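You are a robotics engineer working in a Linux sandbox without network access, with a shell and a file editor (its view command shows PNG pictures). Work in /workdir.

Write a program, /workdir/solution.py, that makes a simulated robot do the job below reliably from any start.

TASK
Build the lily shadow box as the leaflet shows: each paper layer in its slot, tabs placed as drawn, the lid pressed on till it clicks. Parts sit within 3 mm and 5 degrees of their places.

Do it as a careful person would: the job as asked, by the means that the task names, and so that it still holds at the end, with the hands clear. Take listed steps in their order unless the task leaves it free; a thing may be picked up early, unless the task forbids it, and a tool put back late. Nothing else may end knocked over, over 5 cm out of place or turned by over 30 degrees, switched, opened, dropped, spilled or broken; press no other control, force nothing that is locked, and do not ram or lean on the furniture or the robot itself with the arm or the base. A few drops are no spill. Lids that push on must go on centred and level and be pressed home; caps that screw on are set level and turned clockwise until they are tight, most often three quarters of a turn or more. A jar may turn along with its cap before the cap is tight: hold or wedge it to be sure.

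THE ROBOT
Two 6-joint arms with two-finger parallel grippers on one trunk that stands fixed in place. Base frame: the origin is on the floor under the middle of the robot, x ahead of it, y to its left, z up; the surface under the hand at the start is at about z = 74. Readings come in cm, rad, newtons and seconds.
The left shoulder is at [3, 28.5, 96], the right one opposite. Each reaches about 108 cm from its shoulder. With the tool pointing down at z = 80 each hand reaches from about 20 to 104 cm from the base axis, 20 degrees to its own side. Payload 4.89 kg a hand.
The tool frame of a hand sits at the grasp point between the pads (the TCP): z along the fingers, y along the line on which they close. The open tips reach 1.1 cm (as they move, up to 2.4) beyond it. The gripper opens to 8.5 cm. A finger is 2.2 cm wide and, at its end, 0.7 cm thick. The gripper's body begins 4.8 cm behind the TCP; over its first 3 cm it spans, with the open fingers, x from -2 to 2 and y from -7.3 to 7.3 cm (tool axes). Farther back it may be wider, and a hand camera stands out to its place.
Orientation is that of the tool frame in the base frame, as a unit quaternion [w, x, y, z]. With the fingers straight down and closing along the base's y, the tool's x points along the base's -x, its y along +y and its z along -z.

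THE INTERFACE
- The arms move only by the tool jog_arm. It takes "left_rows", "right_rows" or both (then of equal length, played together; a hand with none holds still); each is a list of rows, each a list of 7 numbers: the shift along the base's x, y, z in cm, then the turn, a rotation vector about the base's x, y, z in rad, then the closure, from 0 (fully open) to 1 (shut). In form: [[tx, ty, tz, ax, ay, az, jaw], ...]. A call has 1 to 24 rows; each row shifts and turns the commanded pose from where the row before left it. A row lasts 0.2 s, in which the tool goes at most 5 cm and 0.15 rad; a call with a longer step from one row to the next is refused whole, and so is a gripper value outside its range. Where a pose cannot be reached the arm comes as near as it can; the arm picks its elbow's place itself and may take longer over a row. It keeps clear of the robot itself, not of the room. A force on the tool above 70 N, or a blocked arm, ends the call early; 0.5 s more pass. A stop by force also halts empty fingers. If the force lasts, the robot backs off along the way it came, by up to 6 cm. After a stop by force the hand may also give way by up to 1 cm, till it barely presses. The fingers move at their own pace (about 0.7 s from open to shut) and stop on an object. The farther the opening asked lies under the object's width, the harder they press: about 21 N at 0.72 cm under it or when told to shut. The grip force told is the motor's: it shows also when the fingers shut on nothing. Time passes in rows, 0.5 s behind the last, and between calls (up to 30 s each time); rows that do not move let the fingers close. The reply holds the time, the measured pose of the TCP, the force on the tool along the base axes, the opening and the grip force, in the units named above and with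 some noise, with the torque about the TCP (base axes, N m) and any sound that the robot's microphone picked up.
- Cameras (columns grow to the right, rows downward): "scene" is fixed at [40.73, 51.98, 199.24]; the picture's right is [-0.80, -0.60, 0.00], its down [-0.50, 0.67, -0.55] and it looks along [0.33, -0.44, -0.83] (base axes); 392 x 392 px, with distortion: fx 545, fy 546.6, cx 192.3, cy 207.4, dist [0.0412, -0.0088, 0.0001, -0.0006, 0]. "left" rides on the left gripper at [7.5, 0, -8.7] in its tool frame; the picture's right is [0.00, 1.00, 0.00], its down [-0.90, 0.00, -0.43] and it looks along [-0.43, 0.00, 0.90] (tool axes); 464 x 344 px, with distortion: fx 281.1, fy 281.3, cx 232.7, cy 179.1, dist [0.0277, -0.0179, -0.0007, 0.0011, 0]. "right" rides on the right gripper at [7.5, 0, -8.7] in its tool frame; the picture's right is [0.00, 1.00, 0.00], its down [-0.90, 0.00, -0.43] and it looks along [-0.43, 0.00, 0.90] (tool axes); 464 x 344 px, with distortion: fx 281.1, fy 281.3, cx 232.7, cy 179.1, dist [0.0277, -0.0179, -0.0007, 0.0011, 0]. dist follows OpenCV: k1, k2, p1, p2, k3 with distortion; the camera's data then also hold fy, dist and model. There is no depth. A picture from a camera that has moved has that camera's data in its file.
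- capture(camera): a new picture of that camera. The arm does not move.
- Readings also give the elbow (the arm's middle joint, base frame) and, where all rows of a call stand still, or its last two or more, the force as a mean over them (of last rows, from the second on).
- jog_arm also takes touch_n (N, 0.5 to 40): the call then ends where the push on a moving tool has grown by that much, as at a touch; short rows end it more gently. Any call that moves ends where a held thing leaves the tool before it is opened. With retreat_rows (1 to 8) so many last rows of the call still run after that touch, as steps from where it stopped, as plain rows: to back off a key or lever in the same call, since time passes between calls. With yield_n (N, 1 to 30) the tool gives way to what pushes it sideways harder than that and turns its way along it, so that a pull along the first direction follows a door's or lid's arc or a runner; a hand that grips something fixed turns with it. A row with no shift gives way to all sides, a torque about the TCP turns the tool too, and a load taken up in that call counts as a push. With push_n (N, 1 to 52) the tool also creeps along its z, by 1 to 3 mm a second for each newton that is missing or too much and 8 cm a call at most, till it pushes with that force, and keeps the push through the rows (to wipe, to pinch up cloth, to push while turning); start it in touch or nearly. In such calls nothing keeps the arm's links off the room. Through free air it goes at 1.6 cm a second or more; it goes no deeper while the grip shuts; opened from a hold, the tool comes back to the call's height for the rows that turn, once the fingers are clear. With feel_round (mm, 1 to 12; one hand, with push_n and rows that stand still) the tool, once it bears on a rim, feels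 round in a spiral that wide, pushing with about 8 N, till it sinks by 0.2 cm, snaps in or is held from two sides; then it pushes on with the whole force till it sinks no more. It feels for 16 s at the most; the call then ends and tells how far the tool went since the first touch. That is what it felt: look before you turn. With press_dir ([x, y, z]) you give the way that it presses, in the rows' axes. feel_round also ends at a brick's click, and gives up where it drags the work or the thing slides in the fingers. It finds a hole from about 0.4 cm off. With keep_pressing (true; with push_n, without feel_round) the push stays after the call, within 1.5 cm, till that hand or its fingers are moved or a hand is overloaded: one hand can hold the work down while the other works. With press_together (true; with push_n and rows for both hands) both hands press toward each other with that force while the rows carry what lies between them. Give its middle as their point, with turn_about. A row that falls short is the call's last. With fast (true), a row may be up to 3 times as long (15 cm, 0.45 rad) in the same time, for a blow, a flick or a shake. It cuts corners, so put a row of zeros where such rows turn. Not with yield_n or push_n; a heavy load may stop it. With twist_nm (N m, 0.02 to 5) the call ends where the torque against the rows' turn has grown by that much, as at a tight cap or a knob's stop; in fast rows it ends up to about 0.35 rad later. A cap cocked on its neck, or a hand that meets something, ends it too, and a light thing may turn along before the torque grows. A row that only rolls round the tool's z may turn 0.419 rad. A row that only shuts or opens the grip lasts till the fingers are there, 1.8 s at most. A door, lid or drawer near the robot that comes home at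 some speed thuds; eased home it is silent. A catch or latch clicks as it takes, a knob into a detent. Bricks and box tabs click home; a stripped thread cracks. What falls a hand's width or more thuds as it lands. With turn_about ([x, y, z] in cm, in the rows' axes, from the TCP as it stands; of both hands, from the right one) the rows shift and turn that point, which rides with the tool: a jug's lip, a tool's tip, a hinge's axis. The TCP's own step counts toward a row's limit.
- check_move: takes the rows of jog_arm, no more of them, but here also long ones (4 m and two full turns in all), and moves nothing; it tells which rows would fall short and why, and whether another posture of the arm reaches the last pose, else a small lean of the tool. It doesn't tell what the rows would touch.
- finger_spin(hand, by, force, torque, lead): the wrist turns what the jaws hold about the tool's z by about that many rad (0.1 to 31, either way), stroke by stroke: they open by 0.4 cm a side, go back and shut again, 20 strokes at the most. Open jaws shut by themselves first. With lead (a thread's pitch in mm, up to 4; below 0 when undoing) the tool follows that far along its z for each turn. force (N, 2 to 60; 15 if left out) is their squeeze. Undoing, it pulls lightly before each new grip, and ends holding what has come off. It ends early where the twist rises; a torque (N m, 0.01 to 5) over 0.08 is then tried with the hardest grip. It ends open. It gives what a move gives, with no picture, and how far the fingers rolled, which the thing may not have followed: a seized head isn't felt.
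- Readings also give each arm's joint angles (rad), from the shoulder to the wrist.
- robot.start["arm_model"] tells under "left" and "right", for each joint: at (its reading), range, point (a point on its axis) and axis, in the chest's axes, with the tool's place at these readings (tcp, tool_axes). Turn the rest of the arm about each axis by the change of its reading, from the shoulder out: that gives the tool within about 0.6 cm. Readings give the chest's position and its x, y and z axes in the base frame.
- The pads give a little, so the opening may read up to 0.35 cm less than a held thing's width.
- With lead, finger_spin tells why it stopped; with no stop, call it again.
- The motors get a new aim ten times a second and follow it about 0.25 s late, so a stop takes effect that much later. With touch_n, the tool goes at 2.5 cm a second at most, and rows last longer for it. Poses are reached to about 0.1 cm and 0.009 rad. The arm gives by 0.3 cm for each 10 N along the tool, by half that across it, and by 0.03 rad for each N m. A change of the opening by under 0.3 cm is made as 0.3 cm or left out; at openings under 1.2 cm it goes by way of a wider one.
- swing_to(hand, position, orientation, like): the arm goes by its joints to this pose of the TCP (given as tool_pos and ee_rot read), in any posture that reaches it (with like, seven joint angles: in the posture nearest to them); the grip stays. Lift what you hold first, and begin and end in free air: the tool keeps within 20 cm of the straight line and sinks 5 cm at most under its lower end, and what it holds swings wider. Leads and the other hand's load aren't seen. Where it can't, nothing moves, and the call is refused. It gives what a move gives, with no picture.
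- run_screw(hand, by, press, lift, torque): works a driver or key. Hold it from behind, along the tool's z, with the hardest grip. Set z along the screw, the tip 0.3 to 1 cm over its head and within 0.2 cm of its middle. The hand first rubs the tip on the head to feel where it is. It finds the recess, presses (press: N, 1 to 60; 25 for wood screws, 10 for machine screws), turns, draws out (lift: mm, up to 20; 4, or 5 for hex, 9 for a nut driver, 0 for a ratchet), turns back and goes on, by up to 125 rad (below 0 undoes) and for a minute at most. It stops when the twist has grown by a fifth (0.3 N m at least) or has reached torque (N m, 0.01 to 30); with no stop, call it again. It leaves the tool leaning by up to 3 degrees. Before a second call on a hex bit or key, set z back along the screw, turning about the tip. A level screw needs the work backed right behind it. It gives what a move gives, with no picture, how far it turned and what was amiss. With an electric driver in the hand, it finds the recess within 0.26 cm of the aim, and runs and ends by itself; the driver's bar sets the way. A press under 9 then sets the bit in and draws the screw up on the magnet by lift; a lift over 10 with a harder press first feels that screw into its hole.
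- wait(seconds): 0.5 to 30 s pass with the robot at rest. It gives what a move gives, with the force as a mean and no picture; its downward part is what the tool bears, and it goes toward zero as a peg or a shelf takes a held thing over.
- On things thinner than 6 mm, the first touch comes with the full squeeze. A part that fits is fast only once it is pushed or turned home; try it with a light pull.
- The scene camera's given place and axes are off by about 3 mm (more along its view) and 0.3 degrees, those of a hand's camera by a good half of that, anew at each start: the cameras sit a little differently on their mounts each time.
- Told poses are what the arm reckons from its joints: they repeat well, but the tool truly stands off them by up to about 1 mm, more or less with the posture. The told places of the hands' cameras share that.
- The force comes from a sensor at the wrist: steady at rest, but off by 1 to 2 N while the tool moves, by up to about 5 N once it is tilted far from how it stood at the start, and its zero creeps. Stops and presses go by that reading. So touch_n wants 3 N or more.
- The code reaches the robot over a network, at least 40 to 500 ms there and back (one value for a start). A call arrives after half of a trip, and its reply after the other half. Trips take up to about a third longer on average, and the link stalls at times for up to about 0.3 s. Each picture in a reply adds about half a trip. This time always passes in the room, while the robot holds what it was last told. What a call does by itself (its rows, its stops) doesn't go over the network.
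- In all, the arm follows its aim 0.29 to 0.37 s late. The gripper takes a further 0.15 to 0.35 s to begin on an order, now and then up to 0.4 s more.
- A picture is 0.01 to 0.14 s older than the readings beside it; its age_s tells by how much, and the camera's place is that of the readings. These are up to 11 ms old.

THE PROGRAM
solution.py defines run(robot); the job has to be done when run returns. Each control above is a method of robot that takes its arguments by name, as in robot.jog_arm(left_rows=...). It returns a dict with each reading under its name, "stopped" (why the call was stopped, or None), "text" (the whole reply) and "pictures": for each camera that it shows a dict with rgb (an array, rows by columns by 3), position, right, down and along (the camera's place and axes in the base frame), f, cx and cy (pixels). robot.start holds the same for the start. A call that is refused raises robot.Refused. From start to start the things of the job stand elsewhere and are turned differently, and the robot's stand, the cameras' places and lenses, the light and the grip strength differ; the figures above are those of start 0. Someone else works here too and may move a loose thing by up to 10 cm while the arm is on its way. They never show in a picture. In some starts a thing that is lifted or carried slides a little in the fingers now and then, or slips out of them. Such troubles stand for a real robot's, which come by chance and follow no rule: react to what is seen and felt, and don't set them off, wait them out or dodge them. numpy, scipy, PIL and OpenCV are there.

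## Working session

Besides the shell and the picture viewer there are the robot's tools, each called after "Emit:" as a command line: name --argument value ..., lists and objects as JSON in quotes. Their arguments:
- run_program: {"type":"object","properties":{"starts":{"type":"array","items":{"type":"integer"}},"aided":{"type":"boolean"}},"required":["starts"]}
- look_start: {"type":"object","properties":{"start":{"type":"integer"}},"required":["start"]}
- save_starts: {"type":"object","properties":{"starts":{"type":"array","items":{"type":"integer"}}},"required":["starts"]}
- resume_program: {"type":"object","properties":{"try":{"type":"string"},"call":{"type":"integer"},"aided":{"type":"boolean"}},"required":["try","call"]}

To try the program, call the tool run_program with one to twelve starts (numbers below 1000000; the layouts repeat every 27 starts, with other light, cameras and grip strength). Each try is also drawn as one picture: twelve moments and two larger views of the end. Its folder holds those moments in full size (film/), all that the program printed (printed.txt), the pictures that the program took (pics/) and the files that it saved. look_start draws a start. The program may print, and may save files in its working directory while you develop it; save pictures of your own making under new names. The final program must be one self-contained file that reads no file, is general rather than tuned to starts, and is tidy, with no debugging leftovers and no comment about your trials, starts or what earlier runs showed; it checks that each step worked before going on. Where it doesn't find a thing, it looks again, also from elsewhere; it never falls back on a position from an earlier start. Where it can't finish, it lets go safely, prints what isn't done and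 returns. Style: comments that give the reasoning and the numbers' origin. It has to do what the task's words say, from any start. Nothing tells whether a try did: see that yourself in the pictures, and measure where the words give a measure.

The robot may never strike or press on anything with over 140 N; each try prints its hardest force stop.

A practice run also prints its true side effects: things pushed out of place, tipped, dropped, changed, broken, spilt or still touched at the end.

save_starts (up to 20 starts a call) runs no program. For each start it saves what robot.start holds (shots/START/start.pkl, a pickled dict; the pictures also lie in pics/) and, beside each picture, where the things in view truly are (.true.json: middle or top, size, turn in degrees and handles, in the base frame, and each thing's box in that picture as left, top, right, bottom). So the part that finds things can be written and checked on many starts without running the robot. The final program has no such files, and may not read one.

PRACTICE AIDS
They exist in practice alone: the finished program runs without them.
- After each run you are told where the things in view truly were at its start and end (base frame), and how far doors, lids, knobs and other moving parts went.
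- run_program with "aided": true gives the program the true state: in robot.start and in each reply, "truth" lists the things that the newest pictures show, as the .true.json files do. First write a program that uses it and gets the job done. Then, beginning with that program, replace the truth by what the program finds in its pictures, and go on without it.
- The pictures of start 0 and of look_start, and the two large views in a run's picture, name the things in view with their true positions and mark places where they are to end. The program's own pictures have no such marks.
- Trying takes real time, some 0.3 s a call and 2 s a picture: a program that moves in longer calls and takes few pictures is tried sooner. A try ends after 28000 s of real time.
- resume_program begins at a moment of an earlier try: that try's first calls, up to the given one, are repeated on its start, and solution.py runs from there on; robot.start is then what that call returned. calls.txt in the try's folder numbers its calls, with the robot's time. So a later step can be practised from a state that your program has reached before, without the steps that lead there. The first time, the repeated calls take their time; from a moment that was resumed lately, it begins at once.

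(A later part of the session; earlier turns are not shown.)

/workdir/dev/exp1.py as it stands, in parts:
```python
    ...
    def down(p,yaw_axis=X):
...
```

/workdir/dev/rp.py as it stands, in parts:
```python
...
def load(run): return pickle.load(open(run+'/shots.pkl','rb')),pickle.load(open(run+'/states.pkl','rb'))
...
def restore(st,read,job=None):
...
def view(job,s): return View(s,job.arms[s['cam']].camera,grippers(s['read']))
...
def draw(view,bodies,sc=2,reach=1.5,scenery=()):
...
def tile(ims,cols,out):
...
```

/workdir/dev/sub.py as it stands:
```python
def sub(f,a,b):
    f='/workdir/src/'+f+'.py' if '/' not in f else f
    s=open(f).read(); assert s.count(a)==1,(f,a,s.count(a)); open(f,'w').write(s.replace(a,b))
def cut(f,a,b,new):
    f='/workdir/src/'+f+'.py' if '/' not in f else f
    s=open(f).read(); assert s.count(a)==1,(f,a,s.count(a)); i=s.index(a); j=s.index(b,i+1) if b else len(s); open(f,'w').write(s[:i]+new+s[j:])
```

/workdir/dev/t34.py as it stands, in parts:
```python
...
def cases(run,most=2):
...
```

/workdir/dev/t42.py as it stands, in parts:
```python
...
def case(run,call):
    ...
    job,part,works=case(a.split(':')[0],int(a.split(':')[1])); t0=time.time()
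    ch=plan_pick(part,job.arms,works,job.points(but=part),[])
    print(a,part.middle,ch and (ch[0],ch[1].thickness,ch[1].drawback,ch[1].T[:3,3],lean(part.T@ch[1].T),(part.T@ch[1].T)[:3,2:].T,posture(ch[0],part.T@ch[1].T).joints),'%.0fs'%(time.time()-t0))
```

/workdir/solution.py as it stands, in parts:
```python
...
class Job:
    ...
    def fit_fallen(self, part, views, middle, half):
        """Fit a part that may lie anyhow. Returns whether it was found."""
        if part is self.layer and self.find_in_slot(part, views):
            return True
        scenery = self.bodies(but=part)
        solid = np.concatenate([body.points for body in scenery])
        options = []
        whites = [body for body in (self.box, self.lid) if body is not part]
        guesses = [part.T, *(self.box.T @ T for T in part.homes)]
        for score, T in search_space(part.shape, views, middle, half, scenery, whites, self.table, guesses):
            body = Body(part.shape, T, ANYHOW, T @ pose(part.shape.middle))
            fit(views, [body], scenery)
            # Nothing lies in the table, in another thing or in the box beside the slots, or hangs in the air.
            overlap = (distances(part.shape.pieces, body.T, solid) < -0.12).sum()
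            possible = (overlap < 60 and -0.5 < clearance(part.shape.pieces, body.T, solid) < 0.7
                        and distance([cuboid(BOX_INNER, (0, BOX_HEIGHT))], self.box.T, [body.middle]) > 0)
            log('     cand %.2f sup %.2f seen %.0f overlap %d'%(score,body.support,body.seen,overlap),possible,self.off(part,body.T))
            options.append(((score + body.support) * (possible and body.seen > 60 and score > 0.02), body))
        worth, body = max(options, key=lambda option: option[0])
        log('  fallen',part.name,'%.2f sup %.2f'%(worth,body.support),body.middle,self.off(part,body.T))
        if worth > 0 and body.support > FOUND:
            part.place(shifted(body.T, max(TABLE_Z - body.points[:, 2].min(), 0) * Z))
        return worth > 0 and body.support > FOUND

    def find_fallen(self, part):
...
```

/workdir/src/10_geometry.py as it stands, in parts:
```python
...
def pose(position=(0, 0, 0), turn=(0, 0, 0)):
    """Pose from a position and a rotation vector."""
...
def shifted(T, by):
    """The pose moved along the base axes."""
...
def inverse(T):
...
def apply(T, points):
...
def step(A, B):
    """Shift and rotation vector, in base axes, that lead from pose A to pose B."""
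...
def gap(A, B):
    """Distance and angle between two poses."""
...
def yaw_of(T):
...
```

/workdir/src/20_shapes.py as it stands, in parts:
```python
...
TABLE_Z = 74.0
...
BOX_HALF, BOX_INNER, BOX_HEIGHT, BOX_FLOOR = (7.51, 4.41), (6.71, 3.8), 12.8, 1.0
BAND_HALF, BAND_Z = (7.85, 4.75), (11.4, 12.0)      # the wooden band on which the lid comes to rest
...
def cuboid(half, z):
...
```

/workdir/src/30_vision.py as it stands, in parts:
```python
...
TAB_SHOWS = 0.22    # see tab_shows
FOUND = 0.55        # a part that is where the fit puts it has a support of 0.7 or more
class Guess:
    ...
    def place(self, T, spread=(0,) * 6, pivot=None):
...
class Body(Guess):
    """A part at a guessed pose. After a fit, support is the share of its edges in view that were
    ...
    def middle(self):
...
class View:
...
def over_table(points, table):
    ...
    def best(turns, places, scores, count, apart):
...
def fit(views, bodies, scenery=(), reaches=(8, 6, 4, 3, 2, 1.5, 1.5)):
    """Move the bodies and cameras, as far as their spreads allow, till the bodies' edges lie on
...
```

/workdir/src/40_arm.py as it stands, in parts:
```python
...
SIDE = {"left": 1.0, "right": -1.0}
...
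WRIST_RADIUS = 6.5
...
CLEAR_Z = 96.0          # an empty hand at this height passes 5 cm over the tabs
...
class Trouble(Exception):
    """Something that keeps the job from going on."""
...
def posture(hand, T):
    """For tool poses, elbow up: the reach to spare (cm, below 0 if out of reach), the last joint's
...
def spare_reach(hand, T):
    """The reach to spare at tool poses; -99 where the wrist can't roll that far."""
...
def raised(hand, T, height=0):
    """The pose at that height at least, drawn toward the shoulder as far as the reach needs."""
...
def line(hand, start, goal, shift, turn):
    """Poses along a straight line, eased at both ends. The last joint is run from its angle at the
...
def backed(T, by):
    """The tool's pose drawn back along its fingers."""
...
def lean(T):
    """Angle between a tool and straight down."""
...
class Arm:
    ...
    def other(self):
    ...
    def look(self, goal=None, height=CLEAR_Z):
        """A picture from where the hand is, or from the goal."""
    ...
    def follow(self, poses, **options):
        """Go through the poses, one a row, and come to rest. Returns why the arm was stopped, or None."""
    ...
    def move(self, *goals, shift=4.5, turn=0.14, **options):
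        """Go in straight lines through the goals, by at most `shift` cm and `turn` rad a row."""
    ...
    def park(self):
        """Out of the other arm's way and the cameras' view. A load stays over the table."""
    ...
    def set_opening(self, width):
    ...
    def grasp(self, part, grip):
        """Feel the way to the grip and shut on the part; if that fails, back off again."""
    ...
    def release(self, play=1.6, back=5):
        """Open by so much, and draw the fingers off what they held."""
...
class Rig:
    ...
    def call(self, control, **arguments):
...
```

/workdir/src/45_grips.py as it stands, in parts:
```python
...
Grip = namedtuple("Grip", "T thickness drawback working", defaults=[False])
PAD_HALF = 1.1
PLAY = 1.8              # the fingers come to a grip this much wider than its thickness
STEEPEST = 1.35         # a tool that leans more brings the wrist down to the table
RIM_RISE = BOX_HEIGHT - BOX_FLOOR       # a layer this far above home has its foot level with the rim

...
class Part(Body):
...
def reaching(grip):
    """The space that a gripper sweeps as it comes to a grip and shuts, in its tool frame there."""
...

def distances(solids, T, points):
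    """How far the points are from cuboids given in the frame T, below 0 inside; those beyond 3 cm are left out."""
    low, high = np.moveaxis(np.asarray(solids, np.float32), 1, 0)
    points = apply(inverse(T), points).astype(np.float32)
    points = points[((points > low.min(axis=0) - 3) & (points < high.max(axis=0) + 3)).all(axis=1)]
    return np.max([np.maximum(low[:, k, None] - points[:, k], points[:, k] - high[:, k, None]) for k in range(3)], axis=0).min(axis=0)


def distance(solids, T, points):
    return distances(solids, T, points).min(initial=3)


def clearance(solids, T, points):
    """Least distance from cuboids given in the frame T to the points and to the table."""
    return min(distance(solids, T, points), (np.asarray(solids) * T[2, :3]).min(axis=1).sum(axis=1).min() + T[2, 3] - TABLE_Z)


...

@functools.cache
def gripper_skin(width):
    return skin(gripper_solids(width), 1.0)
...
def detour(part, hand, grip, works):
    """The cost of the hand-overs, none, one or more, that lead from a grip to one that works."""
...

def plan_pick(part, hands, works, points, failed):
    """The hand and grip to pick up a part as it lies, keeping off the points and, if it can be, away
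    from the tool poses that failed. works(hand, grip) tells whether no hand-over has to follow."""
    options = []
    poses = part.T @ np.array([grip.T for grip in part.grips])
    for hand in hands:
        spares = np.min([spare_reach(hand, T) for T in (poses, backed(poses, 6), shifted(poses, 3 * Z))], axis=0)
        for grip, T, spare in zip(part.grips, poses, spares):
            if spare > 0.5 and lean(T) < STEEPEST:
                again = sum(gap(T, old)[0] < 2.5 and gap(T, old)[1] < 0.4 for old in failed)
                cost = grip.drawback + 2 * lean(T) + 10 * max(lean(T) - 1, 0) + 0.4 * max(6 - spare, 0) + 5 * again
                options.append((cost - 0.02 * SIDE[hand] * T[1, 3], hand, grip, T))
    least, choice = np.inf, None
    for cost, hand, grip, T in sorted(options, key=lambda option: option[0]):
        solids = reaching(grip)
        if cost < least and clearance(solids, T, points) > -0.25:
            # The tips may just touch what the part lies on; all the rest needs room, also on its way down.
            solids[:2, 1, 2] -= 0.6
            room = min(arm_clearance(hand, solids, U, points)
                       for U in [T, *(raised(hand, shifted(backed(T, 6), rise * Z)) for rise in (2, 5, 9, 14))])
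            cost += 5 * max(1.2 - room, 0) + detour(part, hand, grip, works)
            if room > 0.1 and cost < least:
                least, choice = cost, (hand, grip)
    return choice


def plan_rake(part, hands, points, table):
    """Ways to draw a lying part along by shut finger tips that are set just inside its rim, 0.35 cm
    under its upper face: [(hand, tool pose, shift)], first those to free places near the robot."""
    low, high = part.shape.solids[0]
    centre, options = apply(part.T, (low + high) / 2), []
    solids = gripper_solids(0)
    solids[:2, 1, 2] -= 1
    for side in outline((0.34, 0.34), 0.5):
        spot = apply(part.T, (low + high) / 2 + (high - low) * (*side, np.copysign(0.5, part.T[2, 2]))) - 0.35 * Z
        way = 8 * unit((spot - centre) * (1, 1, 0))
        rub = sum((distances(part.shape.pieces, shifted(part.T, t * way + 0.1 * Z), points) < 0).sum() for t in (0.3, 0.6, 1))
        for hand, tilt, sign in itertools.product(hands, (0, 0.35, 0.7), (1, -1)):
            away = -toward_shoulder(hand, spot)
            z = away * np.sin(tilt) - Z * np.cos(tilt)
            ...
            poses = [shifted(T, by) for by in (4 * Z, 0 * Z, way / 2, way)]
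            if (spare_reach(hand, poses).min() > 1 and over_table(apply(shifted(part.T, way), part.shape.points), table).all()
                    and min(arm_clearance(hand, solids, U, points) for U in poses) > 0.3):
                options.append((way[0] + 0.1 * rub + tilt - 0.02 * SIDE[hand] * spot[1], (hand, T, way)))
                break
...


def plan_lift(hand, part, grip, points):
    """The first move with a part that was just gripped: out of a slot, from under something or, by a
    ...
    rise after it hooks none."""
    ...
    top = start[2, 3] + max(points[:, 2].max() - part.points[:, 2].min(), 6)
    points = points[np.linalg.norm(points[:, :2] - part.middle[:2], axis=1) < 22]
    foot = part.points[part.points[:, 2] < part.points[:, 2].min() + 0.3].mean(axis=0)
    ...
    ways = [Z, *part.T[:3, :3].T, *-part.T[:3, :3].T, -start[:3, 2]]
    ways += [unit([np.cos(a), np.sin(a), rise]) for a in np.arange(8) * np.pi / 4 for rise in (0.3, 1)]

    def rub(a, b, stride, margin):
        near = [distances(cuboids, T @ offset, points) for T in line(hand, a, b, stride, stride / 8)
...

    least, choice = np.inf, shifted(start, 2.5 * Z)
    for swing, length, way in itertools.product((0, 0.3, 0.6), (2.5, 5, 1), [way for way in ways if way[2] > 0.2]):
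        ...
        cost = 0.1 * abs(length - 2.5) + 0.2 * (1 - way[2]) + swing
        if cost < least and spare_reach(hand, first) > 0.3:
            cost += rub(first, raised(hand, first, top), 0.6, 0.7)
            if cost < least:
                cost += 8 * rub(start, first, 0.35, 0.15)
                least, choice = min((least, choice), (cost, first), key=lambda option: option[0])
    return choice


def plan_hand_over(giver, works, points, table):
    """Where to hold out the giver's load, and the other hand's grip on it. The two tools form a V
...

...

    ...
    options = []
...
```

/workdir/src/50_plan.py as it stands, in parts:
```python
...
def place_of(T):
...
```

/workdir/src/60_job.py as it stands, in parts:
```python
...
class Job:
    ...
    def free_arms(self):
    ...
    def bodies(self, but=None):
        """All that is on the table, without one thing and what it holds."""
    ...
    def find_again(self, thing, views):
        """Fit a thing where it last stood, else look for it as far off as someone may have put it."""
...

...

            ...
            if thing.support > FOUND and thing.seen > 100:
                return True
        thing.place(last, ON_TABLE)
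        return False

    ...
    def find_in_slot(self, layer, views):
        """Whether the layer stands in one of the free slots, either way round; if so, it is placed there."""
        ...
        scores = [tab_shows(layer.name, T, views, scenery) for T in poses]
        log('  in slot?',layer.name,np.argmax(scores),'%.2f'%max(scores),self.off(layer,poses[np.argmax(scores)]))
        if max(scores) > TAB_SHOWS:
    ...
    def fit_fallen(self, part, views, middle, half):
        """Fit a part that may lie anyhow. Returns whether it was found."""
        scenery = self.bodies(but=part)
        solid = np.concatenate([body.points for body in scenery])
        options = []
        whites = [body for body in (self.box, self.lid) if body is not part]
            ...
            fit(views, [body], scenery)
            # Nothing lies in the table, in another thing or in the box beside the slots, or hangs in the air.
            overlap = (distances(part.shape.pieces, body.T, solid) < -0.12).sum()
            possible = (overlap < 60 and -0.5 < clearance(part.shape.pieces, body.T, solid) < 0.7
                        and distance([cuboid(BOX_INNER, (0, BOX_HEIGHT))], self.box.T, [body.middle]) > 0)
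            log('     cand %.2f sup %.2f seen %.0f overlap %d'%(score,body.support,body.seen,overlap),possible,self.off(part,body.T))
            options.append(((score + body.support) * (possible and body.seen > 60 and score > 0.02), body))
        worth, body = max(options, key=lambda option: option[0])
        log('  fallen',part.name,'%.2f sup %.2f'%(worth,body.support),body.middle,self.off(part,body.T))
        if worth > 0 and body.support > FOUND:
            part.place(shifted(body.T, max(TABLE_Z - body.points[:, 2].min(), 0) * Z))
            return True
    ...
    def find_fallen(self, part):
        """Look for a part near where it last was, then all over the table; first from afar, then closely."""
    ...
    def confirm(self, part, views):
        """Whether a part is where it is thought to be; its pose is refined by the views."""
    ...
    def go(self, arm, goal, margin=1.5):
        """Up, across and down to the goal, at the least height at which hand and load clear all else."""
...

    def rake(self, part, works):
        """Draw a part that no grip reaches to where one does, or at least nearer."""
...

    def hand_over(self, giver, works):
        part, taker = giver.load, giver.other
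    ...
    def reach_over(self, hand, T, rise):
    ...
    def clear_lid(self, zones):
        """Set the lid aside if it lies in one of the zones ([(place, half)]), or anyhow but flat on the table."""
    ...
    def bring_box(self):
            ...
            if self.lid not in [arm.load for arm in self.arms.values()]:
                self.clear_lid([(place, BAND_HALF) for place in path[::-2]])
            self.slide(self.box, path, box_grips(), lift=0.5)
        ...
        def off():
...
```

```bash
cd /workdir; cat > /tmp/e8.py <<'EOF'
exec(open('/workdir/dev/sub.py').read())
sub('60_job','''            return True
        return part is self.layer and self.find_in_slot(part, views)
''','''        return worth > 0 and body.support > FOUND
''')
sub('60_job','''        """Fit a part that may lie anyhow. Returns whether it was found."""
''','''        """Fit a part that may lie anyhow. Returns whether it was found."""
        if part is self.layer and self.find_in_slot(part, views):
            return True
''')
cut('60_job','''        log('  in slot?\'''','    def fit_fallen','''        best = Body(layer.shape, poses[np.argmax(scores)], (0.1, 0.1, 0.1, 0, 0, 0))
        fit(views, [best], scenery, reaches=(2, 1.5))
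        log('  in slot?',layer.name,np.argmax(scores),'%.2f sup %.2f'%(max(scores),best.support),self.off(layer,best.T))
        found = max(scores) > TAB_SHOWS and best.support > FOUND
        if found:
            layer.place(best.prior)
        return found

''')
EOF
python3 /tmp/e8.py; cat > dev/t36.py <<'EOF'
# t36.py run:call[:filter] ... verbose finder on one case
exec(open('/workdir/dev/t34.py').read())
for a in sys.argv[1:]:
    run,call,*flt=a.split(':')
    def log(*x):
        l=' '.join(map(str,x))
        if not flt or any(f in l for f in flt): print(l[:130])
    for name,st,nx,shots,t in cases('runs/'+run,9):
        if st['call']!=int(call): continue
        st=dict(st); st['layer']=st['layer'] and (name,st['layer'][1])
        job=restore(st,shots[0]['read']); part=job.layer if name!='lid' else job.lid
        V=[view(job,s) for s in shots]; l0=log; log=lambda *a:0
        for thing in (job.box,*job.racks): job.find_again(thing,V[:4])
        log=l0; T0=part.T; print(a,t['centre'],t['tilt'],job.table)
        for n in (4,8):
            part.place(shifted(T0,(TABLE_Z+0.8-apply(T0,part.shape.points)[:,2].min())*Z)); job.fit_fallen(part,V[:n],part.middle[:2],(26,26))
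        tile([draw(v,[part],1,scenery=job.bodies(but=part)) for v in V],4,'view/a.png')
EOF
python3 dev/t36.py 017_start19:423:slot:fallen 018_start6:357:slot:fallen 018_start8:300:slot:fallen 019_start14:150:slot:fallen 019_start10:728:fallen; python3 dev/t36.py 019_start12:124 | tail -11; grep -E "black" runs/019_start10/log.txt | grep -E "DROP|LOST|fallen|TRUTH" | cut -c1-120
```

```text
017_start19:423:slot:fallen [71.1, -0.2, 81.8] 0 (np.float64(58.5), np.float64(-66.5), np.float64(65.5))
  in slot? green 0 0.74 sup 0.80 [71.19 -0.19 81.76]
  in slot? green 0 0.77 sup 0.81 [71.15 -0.18 81.86]
018_start6:357:slot:fallen [74.4, -0.1, 81.8] 0 (np.float64(58.5), np.float64(-65.5), np.float64(64.5))
  in slot? green 0 0.85 sup 0.78 [74.41 -0.06 81.86]
  in slot? green 0 0.81 sup 0.73 [74.43 -0.05 81.82]
018_start8:300:slot:fallen [73.7, 1.6, 85.4] 79 (np.float64(58.5), np.float64(-65.0), np.float64(65.5))
  in slot? teal 5 0.26 sup 0.46 [71.78  2.2  81.83]
  fallen teal 0.00 sup 0.77 [73.59  1.63 85.37] [73.59  1.63 85.37]
  in slot? teal 1 0.16 sup 0.55 [73.66  2.16 81.75]
  fallen teal 0.00 sup 0.78 [73.61  1.57 85.4 ] [73.61  1.57 85.4 ]
019_start14:150:slot:fallen [72.3, 2.3, 89.5] 51 (np.float64(58.5), np.float64(-67.0), np.float64(65.5))
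  in slot? blue 5 0.43 sup 0.45 [72.75  2.08 81.83]
  fallen blue 1.18 sup 0.80 [72.04  2.19 90.15] [72.04  2.19 90.15]
  in slot? blue 3 0.23 sup 0.37 [73.66  2.04 81.9 ]
  fallen blue 1.56 sup 0.90 [72.25  2.12 89.58] [72.25  2.12 89.58]
019_start10:728:fallen [78.9, 2.6, 80.5] 17 (np.float64(58.5), np.float64(-66.0), np.float64(64.5))
  fallen black 0.00 sup 0.42 [110.65 -22.45  83.13] [110.65 -22.45  83.13]
  fallen black 0.00 sup 0.31 [ 65.9  -39.35 107.9 ] [ 65.9  -39.35 107.9 ]
     cand 1.00 sup 0.96 seen 2699 overlap 0 False [ 64.61 -23.35  74.51]
     cand 0.91 sup 0.91 seen 2598 overlap 0 True [ 66.38 -23.59  74.71]
     cand 0.90 sup 0.89 seen 2560 overlap 0 True [ 66.38 -23.59  74.71]
     cand 0.86 sup 0.96 seen 2695 overlap 0 False [ 64.61 -23.35  74.51]
     cand 0.80 sup 0.91 seen 2572 overlap 0 True [ 64.6  -23.35  74.52]
     cand 0.78 sup 0.90 seen 2560 overlap 0 True [ 64.6  -23.35  74.52]
     cand 0.75 sup 0.32 seen 885 overlap 0 True [ 65.42 -22.8   74.6 ]
     cand 0.74 sup 0.47 seen 1293 overlap 0 True [ 64.96 -23.53  75.47]
     cand 0.00 sup 0.38 seen 739 overlap 8 True [ 74.17 -22.09  81.66]
     cand 0.00 sup 0.66 seen 149 overlap 4 True [76.42 -0.16 80.46]
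  fallen cream 1.83 sup 0.91 [ 66.38 -23.59  74.71] [ 66.38 -23.59  74.71]
569       TRUTH black paper layer [80.4, -37.7, 81.6] -> [78.5, -36.0, 81.6] -127.0 4
636       TRUTH black paper layer [77.8, 2.3, 96.8] -> [78.9, 2.6, 80.5] 91.0 17
740   fallen black 0.00 sup 0.40 [110.87 -23.01  83.24] ERR [ 31.97 -25.61   2.74] tilt 91/17
748   fallen black 0.00 sup 0.42 [ 85.02 -45.59 108.97] ERR [  6.12 -48.19  28.47] tilt 6/17
759   fallen black 1.05 sup 0.88 [78.77  2.43 80.59] ERR [-0.13 -0.17  0.09] tilt 17/17
767   fallen black 1.14 sup 0.86 [78.83  2.4  80.5 ] ERR [-0.07 -0.2  -0.  ] tilt 17/17
```

```bash
cd /workdir; cat > /tmp/e9.py <<'EOF'
exec(open('/workdir/dev/sub.py').read())
cut('45_grips','def clearance(solids','@functools.cache\ndef gripper_skin','''def clearance(solids, T, points, floor=TABLE_Z):
    """Least distance from cuboids given in the frame T to the points and to the table's level."""
    lowest = (np.asarray(solids) * T[2, :3]).min(axis=1).sum(axis=1).min() + T[2, 3]
    return min(distance(solids, T, points), lowest - floor)


def arm_clearance(hand, solids, T, points, floor=TABLE_Z):
    """The same for a gripper with its wrist."""
    joints = posture(hand, T).joints
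    wrist = min(np.linalg.norm(points - joints[:, None], axis=2).min(), joints[:, 2].min() - TABLE_Z)
    return min(clearance(solids, T, points, floor), wrist - WRIST_RADIUS)


''')
cut('45_grips','def plan_pick(','def plan_rake','''def plan_pick(part, hands, works, points, failed=()):
    """The cheapest way to pick up a part as it lies, keeping off the points and, if it can be, away
    from the tool poses that failed. works(hand, grip) tells whether no hand-over has to follow."""
    options, best = [], Pick(np.inf, None, None)
    poses = part.T @ np.array([grip.T for grip in part.grips])
    floor = min(TABLE_Z, part.points[:, 2].min())       # it may dip over the table's edge
    for hand in hands:
        spares = np.min([spare_reach(hand, T) for T in (poses, backed(poses, 6), shifted(poses, 3 * Z))], axis=0)
        for grip, T, spare in zip(part.grips, poses, spares):
            if spare > 0.5 and lean(T) < STEEPEST:
                again = sum(gap(T, old)[0] < 2.5 and gap(T, old)[1] < 0.4 for old in failed)
                cost = grip.drawback + 2 * lean(T) + 10 * max(lean(T) - 1, 0) + 0.4 * max(6 - spare, 0) + 5 * again
                options.append(Pick(cost - 0.02 * SIDE[hand] * T[1, 3], hand, grip))
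    for cost, hand, grip in sorted(options, key=lambda option: option.cost):
        T, solids = part.T @ grip.T, reaching(grip)
        if cost < best.cost and clearance(solids, T, points, floor) > -0.25:
            # The tips may just touch what the part lies on; all the rest needs room, also on its way down.
            solids[:2, 1, 2] -= 0.6
            room = min(arm_clearance(hand, solids, U, points, floor)
                       for U in [T, *(raised(hand, shifted(backed(T, 6), rise * Z)) for rise in (2, 5, 9, 14))])
            cost += 5 * max(1.2 - room, 0) + detour(part, hand, grip, works)
            if room > 0.1 and cost < best.cost:
                best = Pick(cost, hand, grip)
    return best


''')
sub('45_grips','''PAD_HALF = 1.1
''','''Pick = namedtuple("Pick", "cost hand grip")
PAD_HALF = 1.1
''')
sub('45_grips','''over_table(apply(shifted(part.T, way), part.shape.points), table).all()
''','''over_table(centre + 1.8 * way, table)
''')
cut('60_job','    def rake(self, part, works):','    def hand_over','''    def rake(self, part, works, cost):
        """Draw a part to where it can be picked up at clearly less than this cost or, if no grip
        reaches it at all, at least nearer. Returns whether that was tried."""
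        hands, points, lying = self.free_arms(), self.points(but=part), part.T

        def helps(rake):
            part.place(shifted(lying, rake[2]))
            return plan_pick(part, hands, works, points).cost < cost - 6

        rakes = plan_rake(part, hands, points, self.table)[:4]
        choice = next(filter(helps, rakes), rakes[0] if rakes and np.isinf(cost) else None)
        part.place(lying)
        log('  rakes',len(rakes),'cost %.1f'%cost,choice and (choice[0],choice[1][:3,3],choice[2],'lean %.2f'%lean(choice[1])))
        if choice:
            arm, T, way = self.arms[choice[0]], *choice[1:]
            arm.other.park()
            arm.set_opening(0)
            self.go(arm, shifted(T, 4 * Z))
            arm.move(T, shift=0.5, touch_n=15)
            arm.move(shifted(T, way), shift=1, touch_n=25)
            log('  raked',arm.T[:3,3],arm.force)
            arm.move(raised(arm.name, arm.T, CLEAR_Z))
        return bool(choice)

    def try_grip(self, arm, part, grip):
        """Returns whether the arm has got hold of the part and has eased it free."""
        arm.other.park()
        arm.set_opening(grip.thickness + PLAY)
        self.go(arm, backed(part.T @ grip.T, 6))
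        if self.confirm(part, [arm.look()]) and arm.grasp(part, grip):
            arm.load, arm.grip = part, grip
            free = plan_lift(arm.name, part, grip, self.points())
            log('  lift',*step(arm.T,free),arm.width)
            arm.move(free, shift=0.8, turn=0.08, touch_n=12)
            if gap(arm.T, free)[0] < 0.5:
                return True
            arm.release()
        log('  PICK FAILED',arm.width)
        arm.move(raised(arm.name, arm.T, CLEAR_Z + 6))
        return False

    def pick_up(self, part, works):
        """Returns the arm that holds the part, taken as it lay."""
        failed, rakes = [], 0
        for _ in range(9):
            cost, hand, grip = plan_pick(part, self.free_arms(), works, self.points(but=part), failed)
            if cost > AWKWARD and rakes < 3 and self.rake(part, works, cost):
                rakes += 1
            elif hand:
                log('  pick',part.name,hand,'thick',grip.thickness,'drawback %.1f cost %.1f'%(grip.drawback,cost),grip.T[:3,3],'lean %.2f'%lean(part.T@grip.T))
                failed.append(part.T @ grip.T)
                if self.try_grip(self.arms[hand], part, grip):
                    return self.arms[hand]
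            self.find_fallen(part)
        raise Trouble(f"the {part} can't be picked up")

''')
sub('45_grips','''RIM_RISE =''','''AWKWARD = 9             # a pick that costs more needs a steep lean or several hand-overs
RIM_RISE =''')
cut('60_job','''            # Nothing lies in the table''','''            log('     cand''','''            # Nothing lies in the table, in another thing or in the box beside the slots, or hangs in the air.
            near = distances(part.shape.pieces, body.T, solid)
            sunk = TABLE_Z - body.points[over_table(body.points, self.table), 2].min(initial=np.inf)
            overlap = (near < -0.12).sum()
            possible = (overlap < 60 and -0.5 < near.min(initial=-sunk) < 0.7 and over_table(body.middle, self.table)
                        and distance([cuboid(BOX_INNER, (0, BOX_HEIGHT))], self.box.T, [body.middle]) > 0)
''')
sub('60_job','''score > 0.02), body))
        worth, body = max''','''score > 0.02), body, sunk))
        worth, body, sunk = max''')
sub('60_job','''part.place(shifted(body.T, max(TABLE_Z - body.points[:, 2].min(), 0) * Z))''','''part.place(shifted(body.T, max(sunk, 0) * Z))''')
sub('60_job','''self.clear_lid([(place, BAND_HALF) for place in path[::-2]])''','''self.clear_lid([(place, BAND_HALF) for place in path[::-2]] + [(path[-1], np.add(BAND_HALF, 2))])''')
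s=open('dev/t41.py').read().replace("ch=plan_pick(part,job.arms,works,job.points(but=part),[])","ch=plan_pick(part,job.arms,works,job.points(but=part),[]); ch=ch.hand and ch[1:]"); open('dev/t41.py','w').write(s)
EOF
python3 /tmp/e9.py; cat > /tmp/p.py <<'EOF'
exec(open('/workdir/dev/t42.py').read())
# lift out of green's window
job,part,works=case('019_start4',248); S,ST=load('runs/019_start4'); pts=job.points(but=part)
for failed in ([],):
    t0=time.time(); ch=plan_pick(part,job.arms,works,pts); print(ch.cost,ch.hand,ch.grip.thickness,ch.grip.T[:3,3],time.time()-t0)
    T=plan_lift(ch.hand,part,ch.grip,pts); print(step(part.T@ch.grip.T,T),time.time()-t0)
g=min(part.grips,key=lambda g:np.linalg.norm(g.T[:3,3]-(6.15,-4.87,1.9))+lean(part.T@g.T)); print(step(part.T@g.T,plan_lift('left',part,g,pts)))
# lid by the box
job,part,_=case('019_start13',448); part=job.lid; pts=job.points(but=part)
def works(hand,grip): return grip.working and max(job.reach_over(hand,h@grip.T,3) for h in part.homes)>0.3
ch=plan_pick(part,job.arms,works,pts); print('lid',ch.cost,ch.hand,ch.grip.thickness,ch.grip.drawback,ch.grip.T[:3,3]); print([(h,T[:3,3],w) for h,T,w in plan_rake(part,job.arms,pts,job.table)])
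from collections import Counter
C=Counter()
for g in part.grips[::3]:
    arm=job.arms['left']; chain=[]; g0=g
    try:
        for k in range(4):
            if works(arm.name,g): break
            arm.load,arm.grip=part,g; T,g=plan_hand_over(arm,works,pts,job.table); arm.load=None; arm=arm.other; chain.append(g.thickness)
        else: chain.append('loop')
    except Lost: chain.append('LOST'); arm.load=None
    C[g0.thickness,tuple(chain)]+=1
print(C)
EOF
time python3 /tmp/p.py
```

```text
7.877875689178742 left 0.9 [-6.15 -4.75  2.23] 0.3597261905670166
(array([-1.49,  0.85,  2.46]), array([-0.05, -0.3 , -0.  ])) 1.8967220783233643
(array([0. , 0. , 2.5]), array([0., 0., 0.]))
lid 0.6491004555784894 right 1.4 0 [0.   0.   6.29]
[('left', array([ 66.94, -16.95,  79.56]), array([-6.96, -3.95,  0.  ])), ('left', array([ 67.12, -10.49,  79.56]), array([-6.73,  4.33,  0.  ])), ('right', array([ 77.7 , -14.02,  79.54]), array([ 8.  , -0.22,  0.  ])), ('right', array([ 77.61, -17.25,  79.54]), array([ 6.73, -4.33,  0.  ])), ('right', array([ 77.79, -10.79,  79.54]), array([6.96, 3.95, 0.  ])), ('left', array([ 71.66, -16.55,  79.64]), array([-0.21, -8.  ,  0.  ]))]
Counter({(0.3, (3.4, 1.4)): 30, (3.4, (1.4,)): 12, (3.4, (3.4, 1.4)): 12, (0.3, (0.3, 3.4, 1.4)): 8, (1.4, (0.3, 3.4, 1.4)): 2, (6.0, (3.4, 1.4)): 2, (1.4, ()): 1, (1.4, (3.4, 1.4)): 1})
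real	0m9.939s
user	0m9.577s
sys	0m0.536s
```

```bash
cd /workdir; cat > /tmp/p.py <<'EOF'
exec(open('/workdir/dev/t42.py').read())
import inspect
src=open('src/45_grips.py').read(); i=src.index('def plan_lift'); src=src[i:src.index('def plan_hand_over')]
src=src.replace("if cost < least:\n                cost += 8 * rub(start, first, 0.35, 0.15)","if 1:\n                c0=cost; cost += 8 * rub(start, first, 0.35, 0.15); R.append((round(cost,1),round(c0,1),swing,length,way.round(1).tolist()))").replace("cost < least and spare","spare")
exec(src)
job,part,works=case('019_start4',248); pts=job.points(but=part); print(part.T)
ch=plan_pick(part,job.arms,works,pts)
for g in (ch.grip,min(part.grips,key=lambda g:np.linalg.norm(g.T[:3,3]-(6.15,-4.87,1.9))+lean(part.T@g.T))):
    R=[]; plan_lift('left',part,g,pts); R.sort(); print(g.T[:3,3],*R[:5],sep='\n')
S,ST=load('runs/019_start13'); st=[s for n,s in ST if s['call']>483][0]; job=restore(st,S[0]['read']); part=job.lid; part.place(pose((78.9,-11.3,74),yaw_of(st['lid'])*Z*0)); 
st0=[s for n,s in ST if s['call']==523][0]; part.place(st0['lid']); pts=job.points(but=part)
def works(hand,grip): return grip.working and max(job.reach_over(hand,h@grip.T,3) for h in part.homes)>0.3
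ch=plan_pick(part,job.arms,works,pts); print('lid',place_of(part.T),ch.cost,ch.hand,ch.grip.thickness,ch.grip.drawback); print([(h,T[:3,3],w) for h,T,w in plan_rake(part,job.arms,pts,job.table)])
EOF
time python3 /tmp/p.py | sed 's/np.float..//g'
```

```text
[[-0.17  0.9  -0.41 87.7 ]
 [-0.98 -0.16  0.07 23.  ]
 [-0.    0.42  0.91 80.64]
 [ 0.    0.    0.    1.  ]]
[-6.15 -4.75  2.23]
((36.4), (12.8), 0.3, 1, [0.5, 0.5, 0.7])
((37.3), (32.6), 0.3, 2.5, [0.5, 0.5, 0.7])
((66.2), (20.0), 0.3, 1, [0.7, 0.7, 0.3])
((93.5), (74.6), 0.3, 2.5, [0.7, 0.7, 0.3])
((100.2), (66.6), 0.3, 2.5, [0.0, 0.7, 0.7])
[ 6.15 -4.87  1.9 ]
lid [ 79.06 -10.65   0.06] 14.991325289489483 right 6.0 4.2
[('right', array([ 73.73, -10.98,  79.51]), array([-7.98, -0.5 ,  0.  ])), ('left', array([ 73.94, -14.2 ,  79.52]), array([-6.57, -4.56,  0.  ])), ('right', array([ 79.27, -13.86,  79.52]), array([ 0.51, -7.98,  0.  ])), ('right', array([ 84.59, -13.53,  79.52]), array([ 7.09, -3.7 ,  0.  ])), ('right', array([ 83.63, -10.61,  79.61]), array([7.98, 0.51, 0.  ]))]
real	0m4.632s
user	0m4.450s
sys	0m0.380s
```

```bash
cd /workdir; cat > /tmp/e10.py <<'EOF'
exec(open('/workdir/dev/sub.py').read())
cut('45_grips','''    least, choice = np.inf, shifted(start, 2.5 * Z)''','def plan_hand_over','''    def moved(move):
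        return pose(foot + move[:3], move[3:]) @ shifted(start, -foot)

    def better(best, move):
        cost = 0.1 * np.linalg.norm(move[:3] - 2.5 * Z) + np.linalg.norm(move[3:])
        if cost < best[0] and spare_reach(hand, moved(move)) > 0.3:
            cost += rub(moved(move), raised(hand, moved(move), top), 0.6, 0.7)
            if cost < best[0]:
                cost += 8 * rub(start, moved(move), 0.35, 0.15)
                return min(best, (cost, move), key=lambda option: option[0])
        return best

    best, rng = (np.inf, np.append(2.5 * Z, 0 * Z)), np.random.default_rng(0)
    for swing, length, way in itertools.product((0, 0.25, 0.5), (2.5, 5, 1), [way for way in ways if way[2] > 0.2]):
        best = better(best, np.append(length * way, swing * axis))
    for stride in np.geomspace(1, 0.3, 200):
        if best[0] > 1:
            best = better(best, best[1] + stride * rng.normal(0, (1, 1, 1, 0.1, 0.1, 0.1)))
    log('  lift cost %.1f'%best[0],best[1])
    return moved(best[1])


''')
EOF
python3 /tmp/e10.py; cat > /tmp/p.py <<'EOF'
exec(open('/workdir/dev/t42.py').read())
def log(*a): print(*a)
for run in sorted(glob.glob('runs/019_*')):
    S,ST=load(run)
    for n,st in ST:
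        if n=='pick_up' and st['layer'] and run[-2:] not in ('14','12'):
            job,part,works=case(run[5:],st['call']); pts=job.points(but=part); t0=time.time(); ch=plan_pick(part,job.arms,works,pts)
            print(run[9:],st['call'],part.name,'tilt %.0f'%np.degrees(np.arccos(part.T[2,1])),'cost %.1f'%ch.cost,ch.grip and ch.grip.thickness,end=' ')
            if ch.hand: plan_lift(ch.hand,part,ch.grip,pts)
            else: print()
EOF
time python3 /tmp/p.py | sed 's/np.float..//g'
```

```text
start0 171 blue tilt 2 cost -0.1 0.4   lift cost 9.0 [ 4.44 -0.71  1.53 -0.05 -0.25 -0.02]
start0 244 teal tilt 3 cost -0.1 0.4   lift cost 10.8 [-2.31  0.55  0.25 -0.    0.11 -0.03]
start0 311 pink tilt 3 cost -0.6 0.4   lift cost 12.3 [-3.42  2.21  2.01  0.04  0.23 -0.03]
start0 347 pink tilt 5 cost -0.5 0.4   lift cost 10.3 [-1.91  0.31  0.27  0.08  0.07  0.01]
start10 243 teal tilt 22 cost 16.4 0.4   lift cost 10.8 [ 0.65  0.13  1.83 -0.04  0.26  0.05]
start10 336 pink tilt 6 cost -0.6 0.4   lift cost 4.5 [ 0.68 -3.26  4.43 -0.25  0.03  0.07]
start10 375 pink tilt 6 cost -0.6 0.4   lift cost 2.7 [-2.29  1.3   0.91  0.07  0.09 -0.03]
start10 445 red tilt 6 cost -0.2 0.4   lift cost 5.7 [ 0.97  1.9   2.12  0.1  -0.05  0.02]
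start10 514 yellow tilt 4 cost -0.8 0.4   lift cost 9.6 [-2.92  2.91  1.91  0.12  0.18  0.02]
start10 549 yellow tilt 4 cost -0.8 0.4   lift cost 10.4 [-2.7   2.82  2.06  0.18  0.1   0.01]
start10 587 yellow tilt 89 cost 7.3 0.9   lift cost 16.0 [ 2.67  3.5   2.41  0.23 -0.06 -0.16]
start10 676 green tilt 3 cost -0.4 0.4   lift cost 10.3 [-3.13  0.02  1.51 -0.02  0.18 -0.02]
start10 767 black tilt 17 cost 10.2 0.4   lift cost 0.2 [ 0.71  0.    0.71 -0.    0.    0.  ]
start13 158 blue tilt 2 cost -0.5 0.4   lift cost 11.0 [ 1.13  0.24  2.53  0.04 -0.05 -0.04]
start13 231 teal tilt 77 cost 5.6 0.9   lift cost 0.7 [1.25 1.25 1.77 0.5  0.01 0.  ]
start15 133 cream tilt 4 cost -0.4 0.4   lift cost 8.3 [ 4.62  0.63  1.37 -0.01 -0.21 -0.  ]
start15 361 green tilt 3 cost -0.3 0.4   lift cost 11.4 [-5.74  0.06  2.85 -0.08  0.32  0.02]
start15 431 black tilt 90 cost 4.5 0.4   lift cost 0.0 [ 0.   0.   2.5 -0.   0.   0. ]
start4 141 cream tilt 7 cost 4.9 0.4   lift cost 1.6 [-1.15  0.11  0.06 -0.01  0.03  0.01]
start4 248 blue tilt 65 cost 7.9 0.9   lift cost 6.2 [ 3.32  1.79  4.35  0.12 -0.73  0.05]
start4 387 teal tilt 104 cost 10.5 0.9   lift cost 0.0 [ 0.   0.   2.5 -0.   0.   0. ]
start4 425 teal tilt 92 cost 6.6 0.9   lift cost 8.9 [ 2.88 -1.46  2.24 -0.13 -0.06 -0.01]
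start4 514 pink tilt 7 cost -0.2 0.4   lift cost 3.6 [ 2.99 -2.2   5.03 -0.22 -0.15  0.06]
start4 553 pink tilt 7 cost -0.2 0.4   lift cost 4.0 [ 3.94  0.84  3.18 -0.   -0.26  0.  ]
start9 138 cream tilt 90 cost 11.5 2.4   lift cost 0.2 [-1.77  0.    1.77  0.    0.    0.  ]
start9 317 teal tilt 4 cost -0.2 0.4   lift cost 11.1 [-2.45  1.21  1.32  0.09  0.13  0.02]
start9 389 pink tilt 6 cost -0.1 0.4   lift cost 5.6 [ 1.57 -1.65  1.79 -0.1  -0.08 -0.01]
start9 460 red tilt 6 cost -0.3 0.4   lift cost 8.2 [-3.13  0.71  2.48  0.02  0.18  0.  ]
start9 555 green tilt 5 cost -0.4 0.4   lift cost 10.3 [-3.94 -1.22  1.51  0.01  0.21 -0.01]
real	4m11.670s
user	4m10.241s
sys	0m1.560s
```

```bash
cd /workdir; cat > /tmp/e11.py <<'EOF'
exec(open('/workdir/dev/sub.py').read())
cut('45_grips','def distances(solids','def clearance(','''def distances(solids, T, points):
    """How far the points are from cuboids given in the frame T: below 0 inside, 3 cm at the most."""
    low, high = np.moveaxis(np.asarray(solids, np.float32), 1, 0)
    points, out = apply(inverse(T), points).astype(np.float32), np.full(len(points), 3.0)
    near = ((points > low.min(axis=0) - 3) & (points < high.max(axis=0) + 3)).all(axis=1)
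    beyond = [np.maximum(low[:, k, None] - points[near, k], points[near, k] - high[:, k, None]) for k in range(3)]
    out[near] = np.max(beyond, axis=0).min(axis=0, initial=3)
    return out


def distance(solids, T, points):
    return distances(solids, T, points).min(initial=3)


''')
cut('45_grips','''    def rub(a, b, stride, margin):''','''    def moved(move)''','''    def gaps(T):
        return np.minimum(distances(part.shape.pieces, T @ inverse(grip.T), points), distances(solids, T, points))

    def rub(a, b, stride, margin):
        return stride * sum((np.maximum(margin - gaps(T), 0) ** 2).sum() for T in line(hand, a, b, stride, stride / 8))

''')
sub('45_grips','''cost += 8 * rub(start, moved(move), 0.35, 0.15)''','''cost += 30 * rub(start, moved(move), 0.35, touching)''')
sub('45_grips','''    best, rng = (np.inf''','''    touching = np.minimum(gaps(start), 0.05)      # what seems to press on it already may go on doing so
    best, rng = (np.inf''')
sub('45_grips','''    points = points[np.linalg.norm(points[:, :2] - part.middle[:2], axis=1) < 22]''','''    points = points[np.linalg.norm(points[:, :2] - part.middle[:2], axis=1) < 18]''')
EOF
python3 /tmp/e11.py; sed -i "s/if n=='pick_up' and st\['layer'\] and run\[-2:\] not in ('14','12'):/if n=='pick_up' and st['layer'] and run[-2:] not in ('14','12') and st['call'] not in (244,347,375,549,553,460,555,361):/" /tmp/p.py; time python3 /tmp/p.py | sed 's/np.float..//g'
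```

```text
start0 171 blue tilt 2 cost -0.1 0.4   lift cost 4.3 [ 4.25  1.13  1.3   0.03 -0.27 -0.01]
start0 311 pink tilt 3 cost -0.6 0.4   lift cost 3.0 [ 0.93 -2.72  3.56 -0.13 -0.02  0.02]
start10 243 teal tilt 22 cost 16.4 0.4   lift cost 9.2 [ 0.7  -0.61  2.22 -0.02  0.36  0.08]
start10 336 pink tilt 6 cost -0.6 0.4   lift cost 1.1 [ 1.43 -0.89  3.82 -0.06  0.02 -0.04]
start10 445 red tilt 6 cost -0.2 0.4   lift cost 1.1 [ 1.09  0.12  2.96  0.06 -0.11  0.06]
start10 514 yellow tilt 4 cost -0.8 0.4   lift cost 2.3 [ 1.95 -0.17  5.85 -0.09 -0.23  0.02]
start10 587 yellow tilt 89 cost 7.3 0.9   lift cost 14.6 [ 2.82  3.48  0.38 -0.02  0.01 -0.17]
start10 676 green tilt 3 cost -0.4 0.4   lift cost 1.1 [ 1.88 -1.09  5.86 -0.03 -0.02 -0.01]
start10 767 black tilt 17 cost 10.2 0.4   lift cost 0.1 [ 0.   0.   2.5 -0.   0.   0. ]
start13 158 blue tilt 2 cost -0.5 0.4   lift cost 1.8 [ 0.48 -1.11  3.42 -0.09 -0.08  0.  ]
start13 231 teal tilt 77 cost 5.6 0.9   lift cost 0.7 [1.25 1.25 1.77 0.5  0.01 0.  ]
start15 133 cream tilt 4 cost -0.4 0.4   lift cost 3.7 [ 1.93 -2.21  5.41 -0.13 -0.1   0.06]
start15 431 black tilt 90 cost 4.5 0.4   lift cost 0.0 [ 0.   0.   2.5 -0.   0.   0. ]
start4 141 cream tilt 7 cost 4.9 0.4   lift cost 0.7 [-0.96  0.    0.29 -0.   -0.    0.  ]
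start4 248 blue tilt 65 cost 7.9 0.9   lift cost 1.1 [ 3.4   2.49  3.01  0.14 -0.64 -0.1 ]
start4 387 teal tilt 104 cost 10.5 0.9   lift cost 0.0 [ 0.   0.   2.5 -0.   0.   0. ]
start4 425 teal tilt 92 cost 6.6 0.9   lift cost 2.3 [ 3.28 -0.57  1.97 -0.15 -0.08 -0.01]
start4 514 pink tilt 7 cost -0.2 0.4   lift cost 0.9 [ 1.09 -0.09  1.78 -0.05 -0.05  0.1 ]
start9 138 cream tilt 90 cost 11.5 2.4   lift cost 0.2 [-1.77  0.    1.77  0.    0.    0.  ]
start9 317 teal tilt 4 cost -0.2 0.4   lift cost 3.0 [ 1.68 -0.44  4.13 -0.01  0.01 -0.  ]
start9 389 pink tilt 6 cost -0.1 0.4   lift cost 2.1 [ 0.99 -1.16  4.1  -0.21 -0.01 -0.02]
real	2m39.584s
user	2m37.504s
sys	0m1.845s
```

```bash
cd /workdir; cat > /tmp/e12.py <<'EOF'
exec(open('/workdir/dev/sub.py').read())
sub('45_grips','''    touching = np.minimum(gaps(start), 0.05)      # what seems to press on it already may go on doing so
''','''    # The fits are off by a millimetre or two, so what seems to be in the part's plane already may stay there.
    touching = np.minimum(np.minimum(gaps(start), distances(part.shape.solids, part.T, points)) - 0.1, 0.05)
''')
sub('45_grips','if best[0] > 1:','if best[0] > 2:')
EOF
python3 /tmp/e12.py; sed -i "s/ and st\['call'\] not in (244,347,375,549,553,460,555,361)//" /tmp/p.py; time python3 /tmp/p.py | sed 's/np.float..//g' | grep -v "cost 0.[01] \[ *-\?0\.[0-9]* *-\?0\.[0-9]* *2\.[45]"
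```

```text
start10 243 teal tilt 22 cost 16.4 0.4   lift cost 7.0 [-0.17 -0.68  1.63 -0.02  0.23 -0.01]
start10 587 yellow tilt 89 cost 7.3 0.9   lift cost 10.1 [ 2.85  4.05  0.46 -0.   -0.03 -0.02]
start13 231 teal tilt 77 cost 5.6 0.9   lift cost 0.7 [1.25 1.25 1.77 0.5  0.01 0.  ]
start4 141 cream tilt 7 cost 4.9 0.4   lift cost 0.2 [-1.25  1.25  1.77 -0.   -0.    0.  ]
start4 248 blue tilt 65 cost 7.9 0.9   lift cost 1.6 [ 2.38  2.52  3.73  0.13 -0.7  -0.02]
start4 425 teal tilt 92 cost 6.6 0.9   lift cost 0.3 [2.39 0.   0.72 0.   0.   0.  ]
start9 138 cream tilt 90 cost 11.5 2.4   lift cost 0.2 [-1.77  0.    1.77  0.    0.    0.  ]
real	0m40.664s
user	0m39.183s
sys	0m1.661s
```

```bash
cd /workdir; sed -i 's/itertools.product((0, 0.25, 0.5), (2.5, 5, 1), \[way/itertools.product((0, 0.25, 0.5), (2.5, 5, 1, 8), [way/; s/for a in np.arange(8) \* np.pi \/ 4 for rise in (0.3, 1)\]/for a in np.arange(8) * np.pi \/ 4 for rise in (0.25, 1)]/' src/45_grips.py; sed -i "s/if n=='pick_up' and st\['layer'\] and run/if n=='pick_up' and st['call'] in (243,587,248,425) and st['layer'] and run/" /tmp/p.py;  time python3 /tmp/p.py | sed 's/np.float..//g'; python3 dev/pics.py view/a.png 1 3 019_start10:237,241,247,581,583,591
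```

```text
start10 243 teal tilt 22 cost 16.4 0.4   lift cost 7.0 [-0.17 -0.68  1.63 -0.02  0.23 -0.01]
start10 587 yellow tilt 89 cost 7.3 0.9   lift cost 10.7 [ 3.69  5.5   1.4   0.11 -0.13  0.16]
start4 248 blue tilt 65 cost 7.9 0.9   lift cost 1.6 [ 2.38  2.52  3.73  0.13 -0.7  -0.02]
start4 425 teal tilt 92 cost 6.6 0.9   lift cost 0.3 [2.43 0.   0.61 0.   0.   0.  ]
real	0m30.008s
user	0m29.267s
sys	0m0.940s
```

View /workdir/view/a.png

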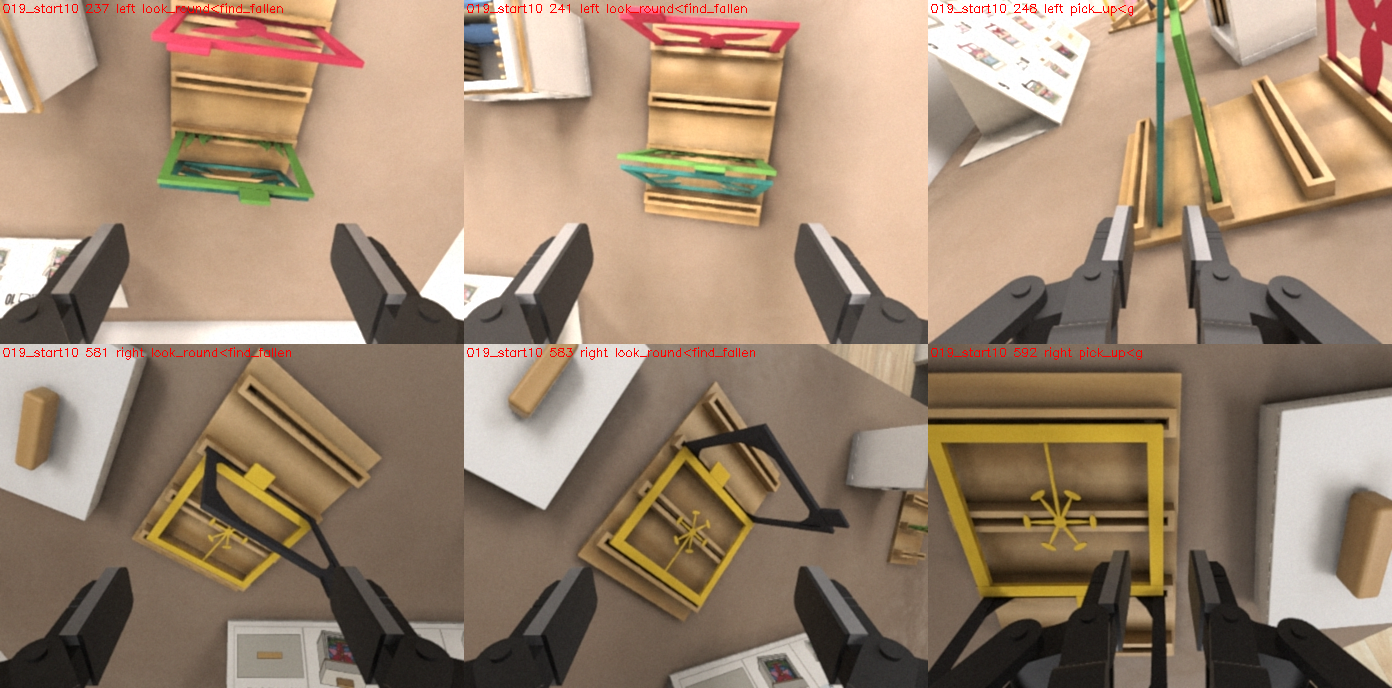

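```bash
cd /workdir; cat > /tmp/p2.py <<'EOF'
exec(open('/workdir/dev/t42.py').read())
src=open('src/45_grips.py').read(); i=src.index('def plan_lift'); src=src[i:src.index('def plan_hand_over')]
src=src.replace("    best, rng = (np.inf","""    for m in MOVES:
        T=moved(np.array(m)); R=raised(hand,T,top); g=np.min([gaps(U) for U in line(hand,T,R,0.6,0.1)],axis=0)
        print(m,'spare %.1f'%spare_reach(hand,T),'rise %.1f leg %.1f'%(rub(T,R,0.6,0.7),30*rub(start,T,0.35,touching)),step(T,R)[0],points[g<0.3].mean(axis=0))
    return
    best, rng = (np.inf""")
exec(src)
job,part,works=case('019_start10',587); pts=job.points(but=part); ch=plan_pick(part,job.arms,works,pts); print(part.T,part.T@ch.grip.T,ch.hand)
MOVES=[(0,0,2.5,0,0,0),(2,-1.5,0.6,0,0,0),(4,-3,1,0,0,0),(6,-4.5,1.5,0,0,0)]; plan_lift(ch.hand,part,ch.grip,pts)
EOF
python3 /tmp/p2.py 2>&1 | tail -13
```

```text
numpy/_core/_methods.py:136: RuntimeWarning: invalid value encountered in divide
  ret = um.true_divide(
[[ -0.59  -0.8   -0.02  77.56]
 [ -0.8    0.59   0.01 -35.35]
 [  0.     0.02  -1.    76.69]
 [  0.     0.     0.     1.  ]] [[  0.8   -0.59  -0.02  82.51]
 [ -0.59  -0.8    0.01 -46.64]
 [ -0.02   0.    -1.    78.7 ]
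 [  0.     0.     0.     1.  ]] right
(0, 0, 2.5, 0, 0, 0) spare 15.1 rise 114.0 leg 13.7 [0.   0.   9.91] [ 80.33 -38.81  83.66]
(2, -1.5, 0.6, 0, 0, 0) spare 13.2 rise 341.1 leg 34.0 [ 0.    0.   11.81] [ 81.26 -37.55  83.33]
(4, -3, 1, 0, 0, 0) spare 11.0 rise 1.3 leg 32.5 [ 0.    0.   11.41] [nan nan nan]
(6, -4.5, 1.5, 0, 0, 0) spare 8.8 rise 0.0 leg 33.6 [ 0.    0.   10.91] [nan nan nan]
```

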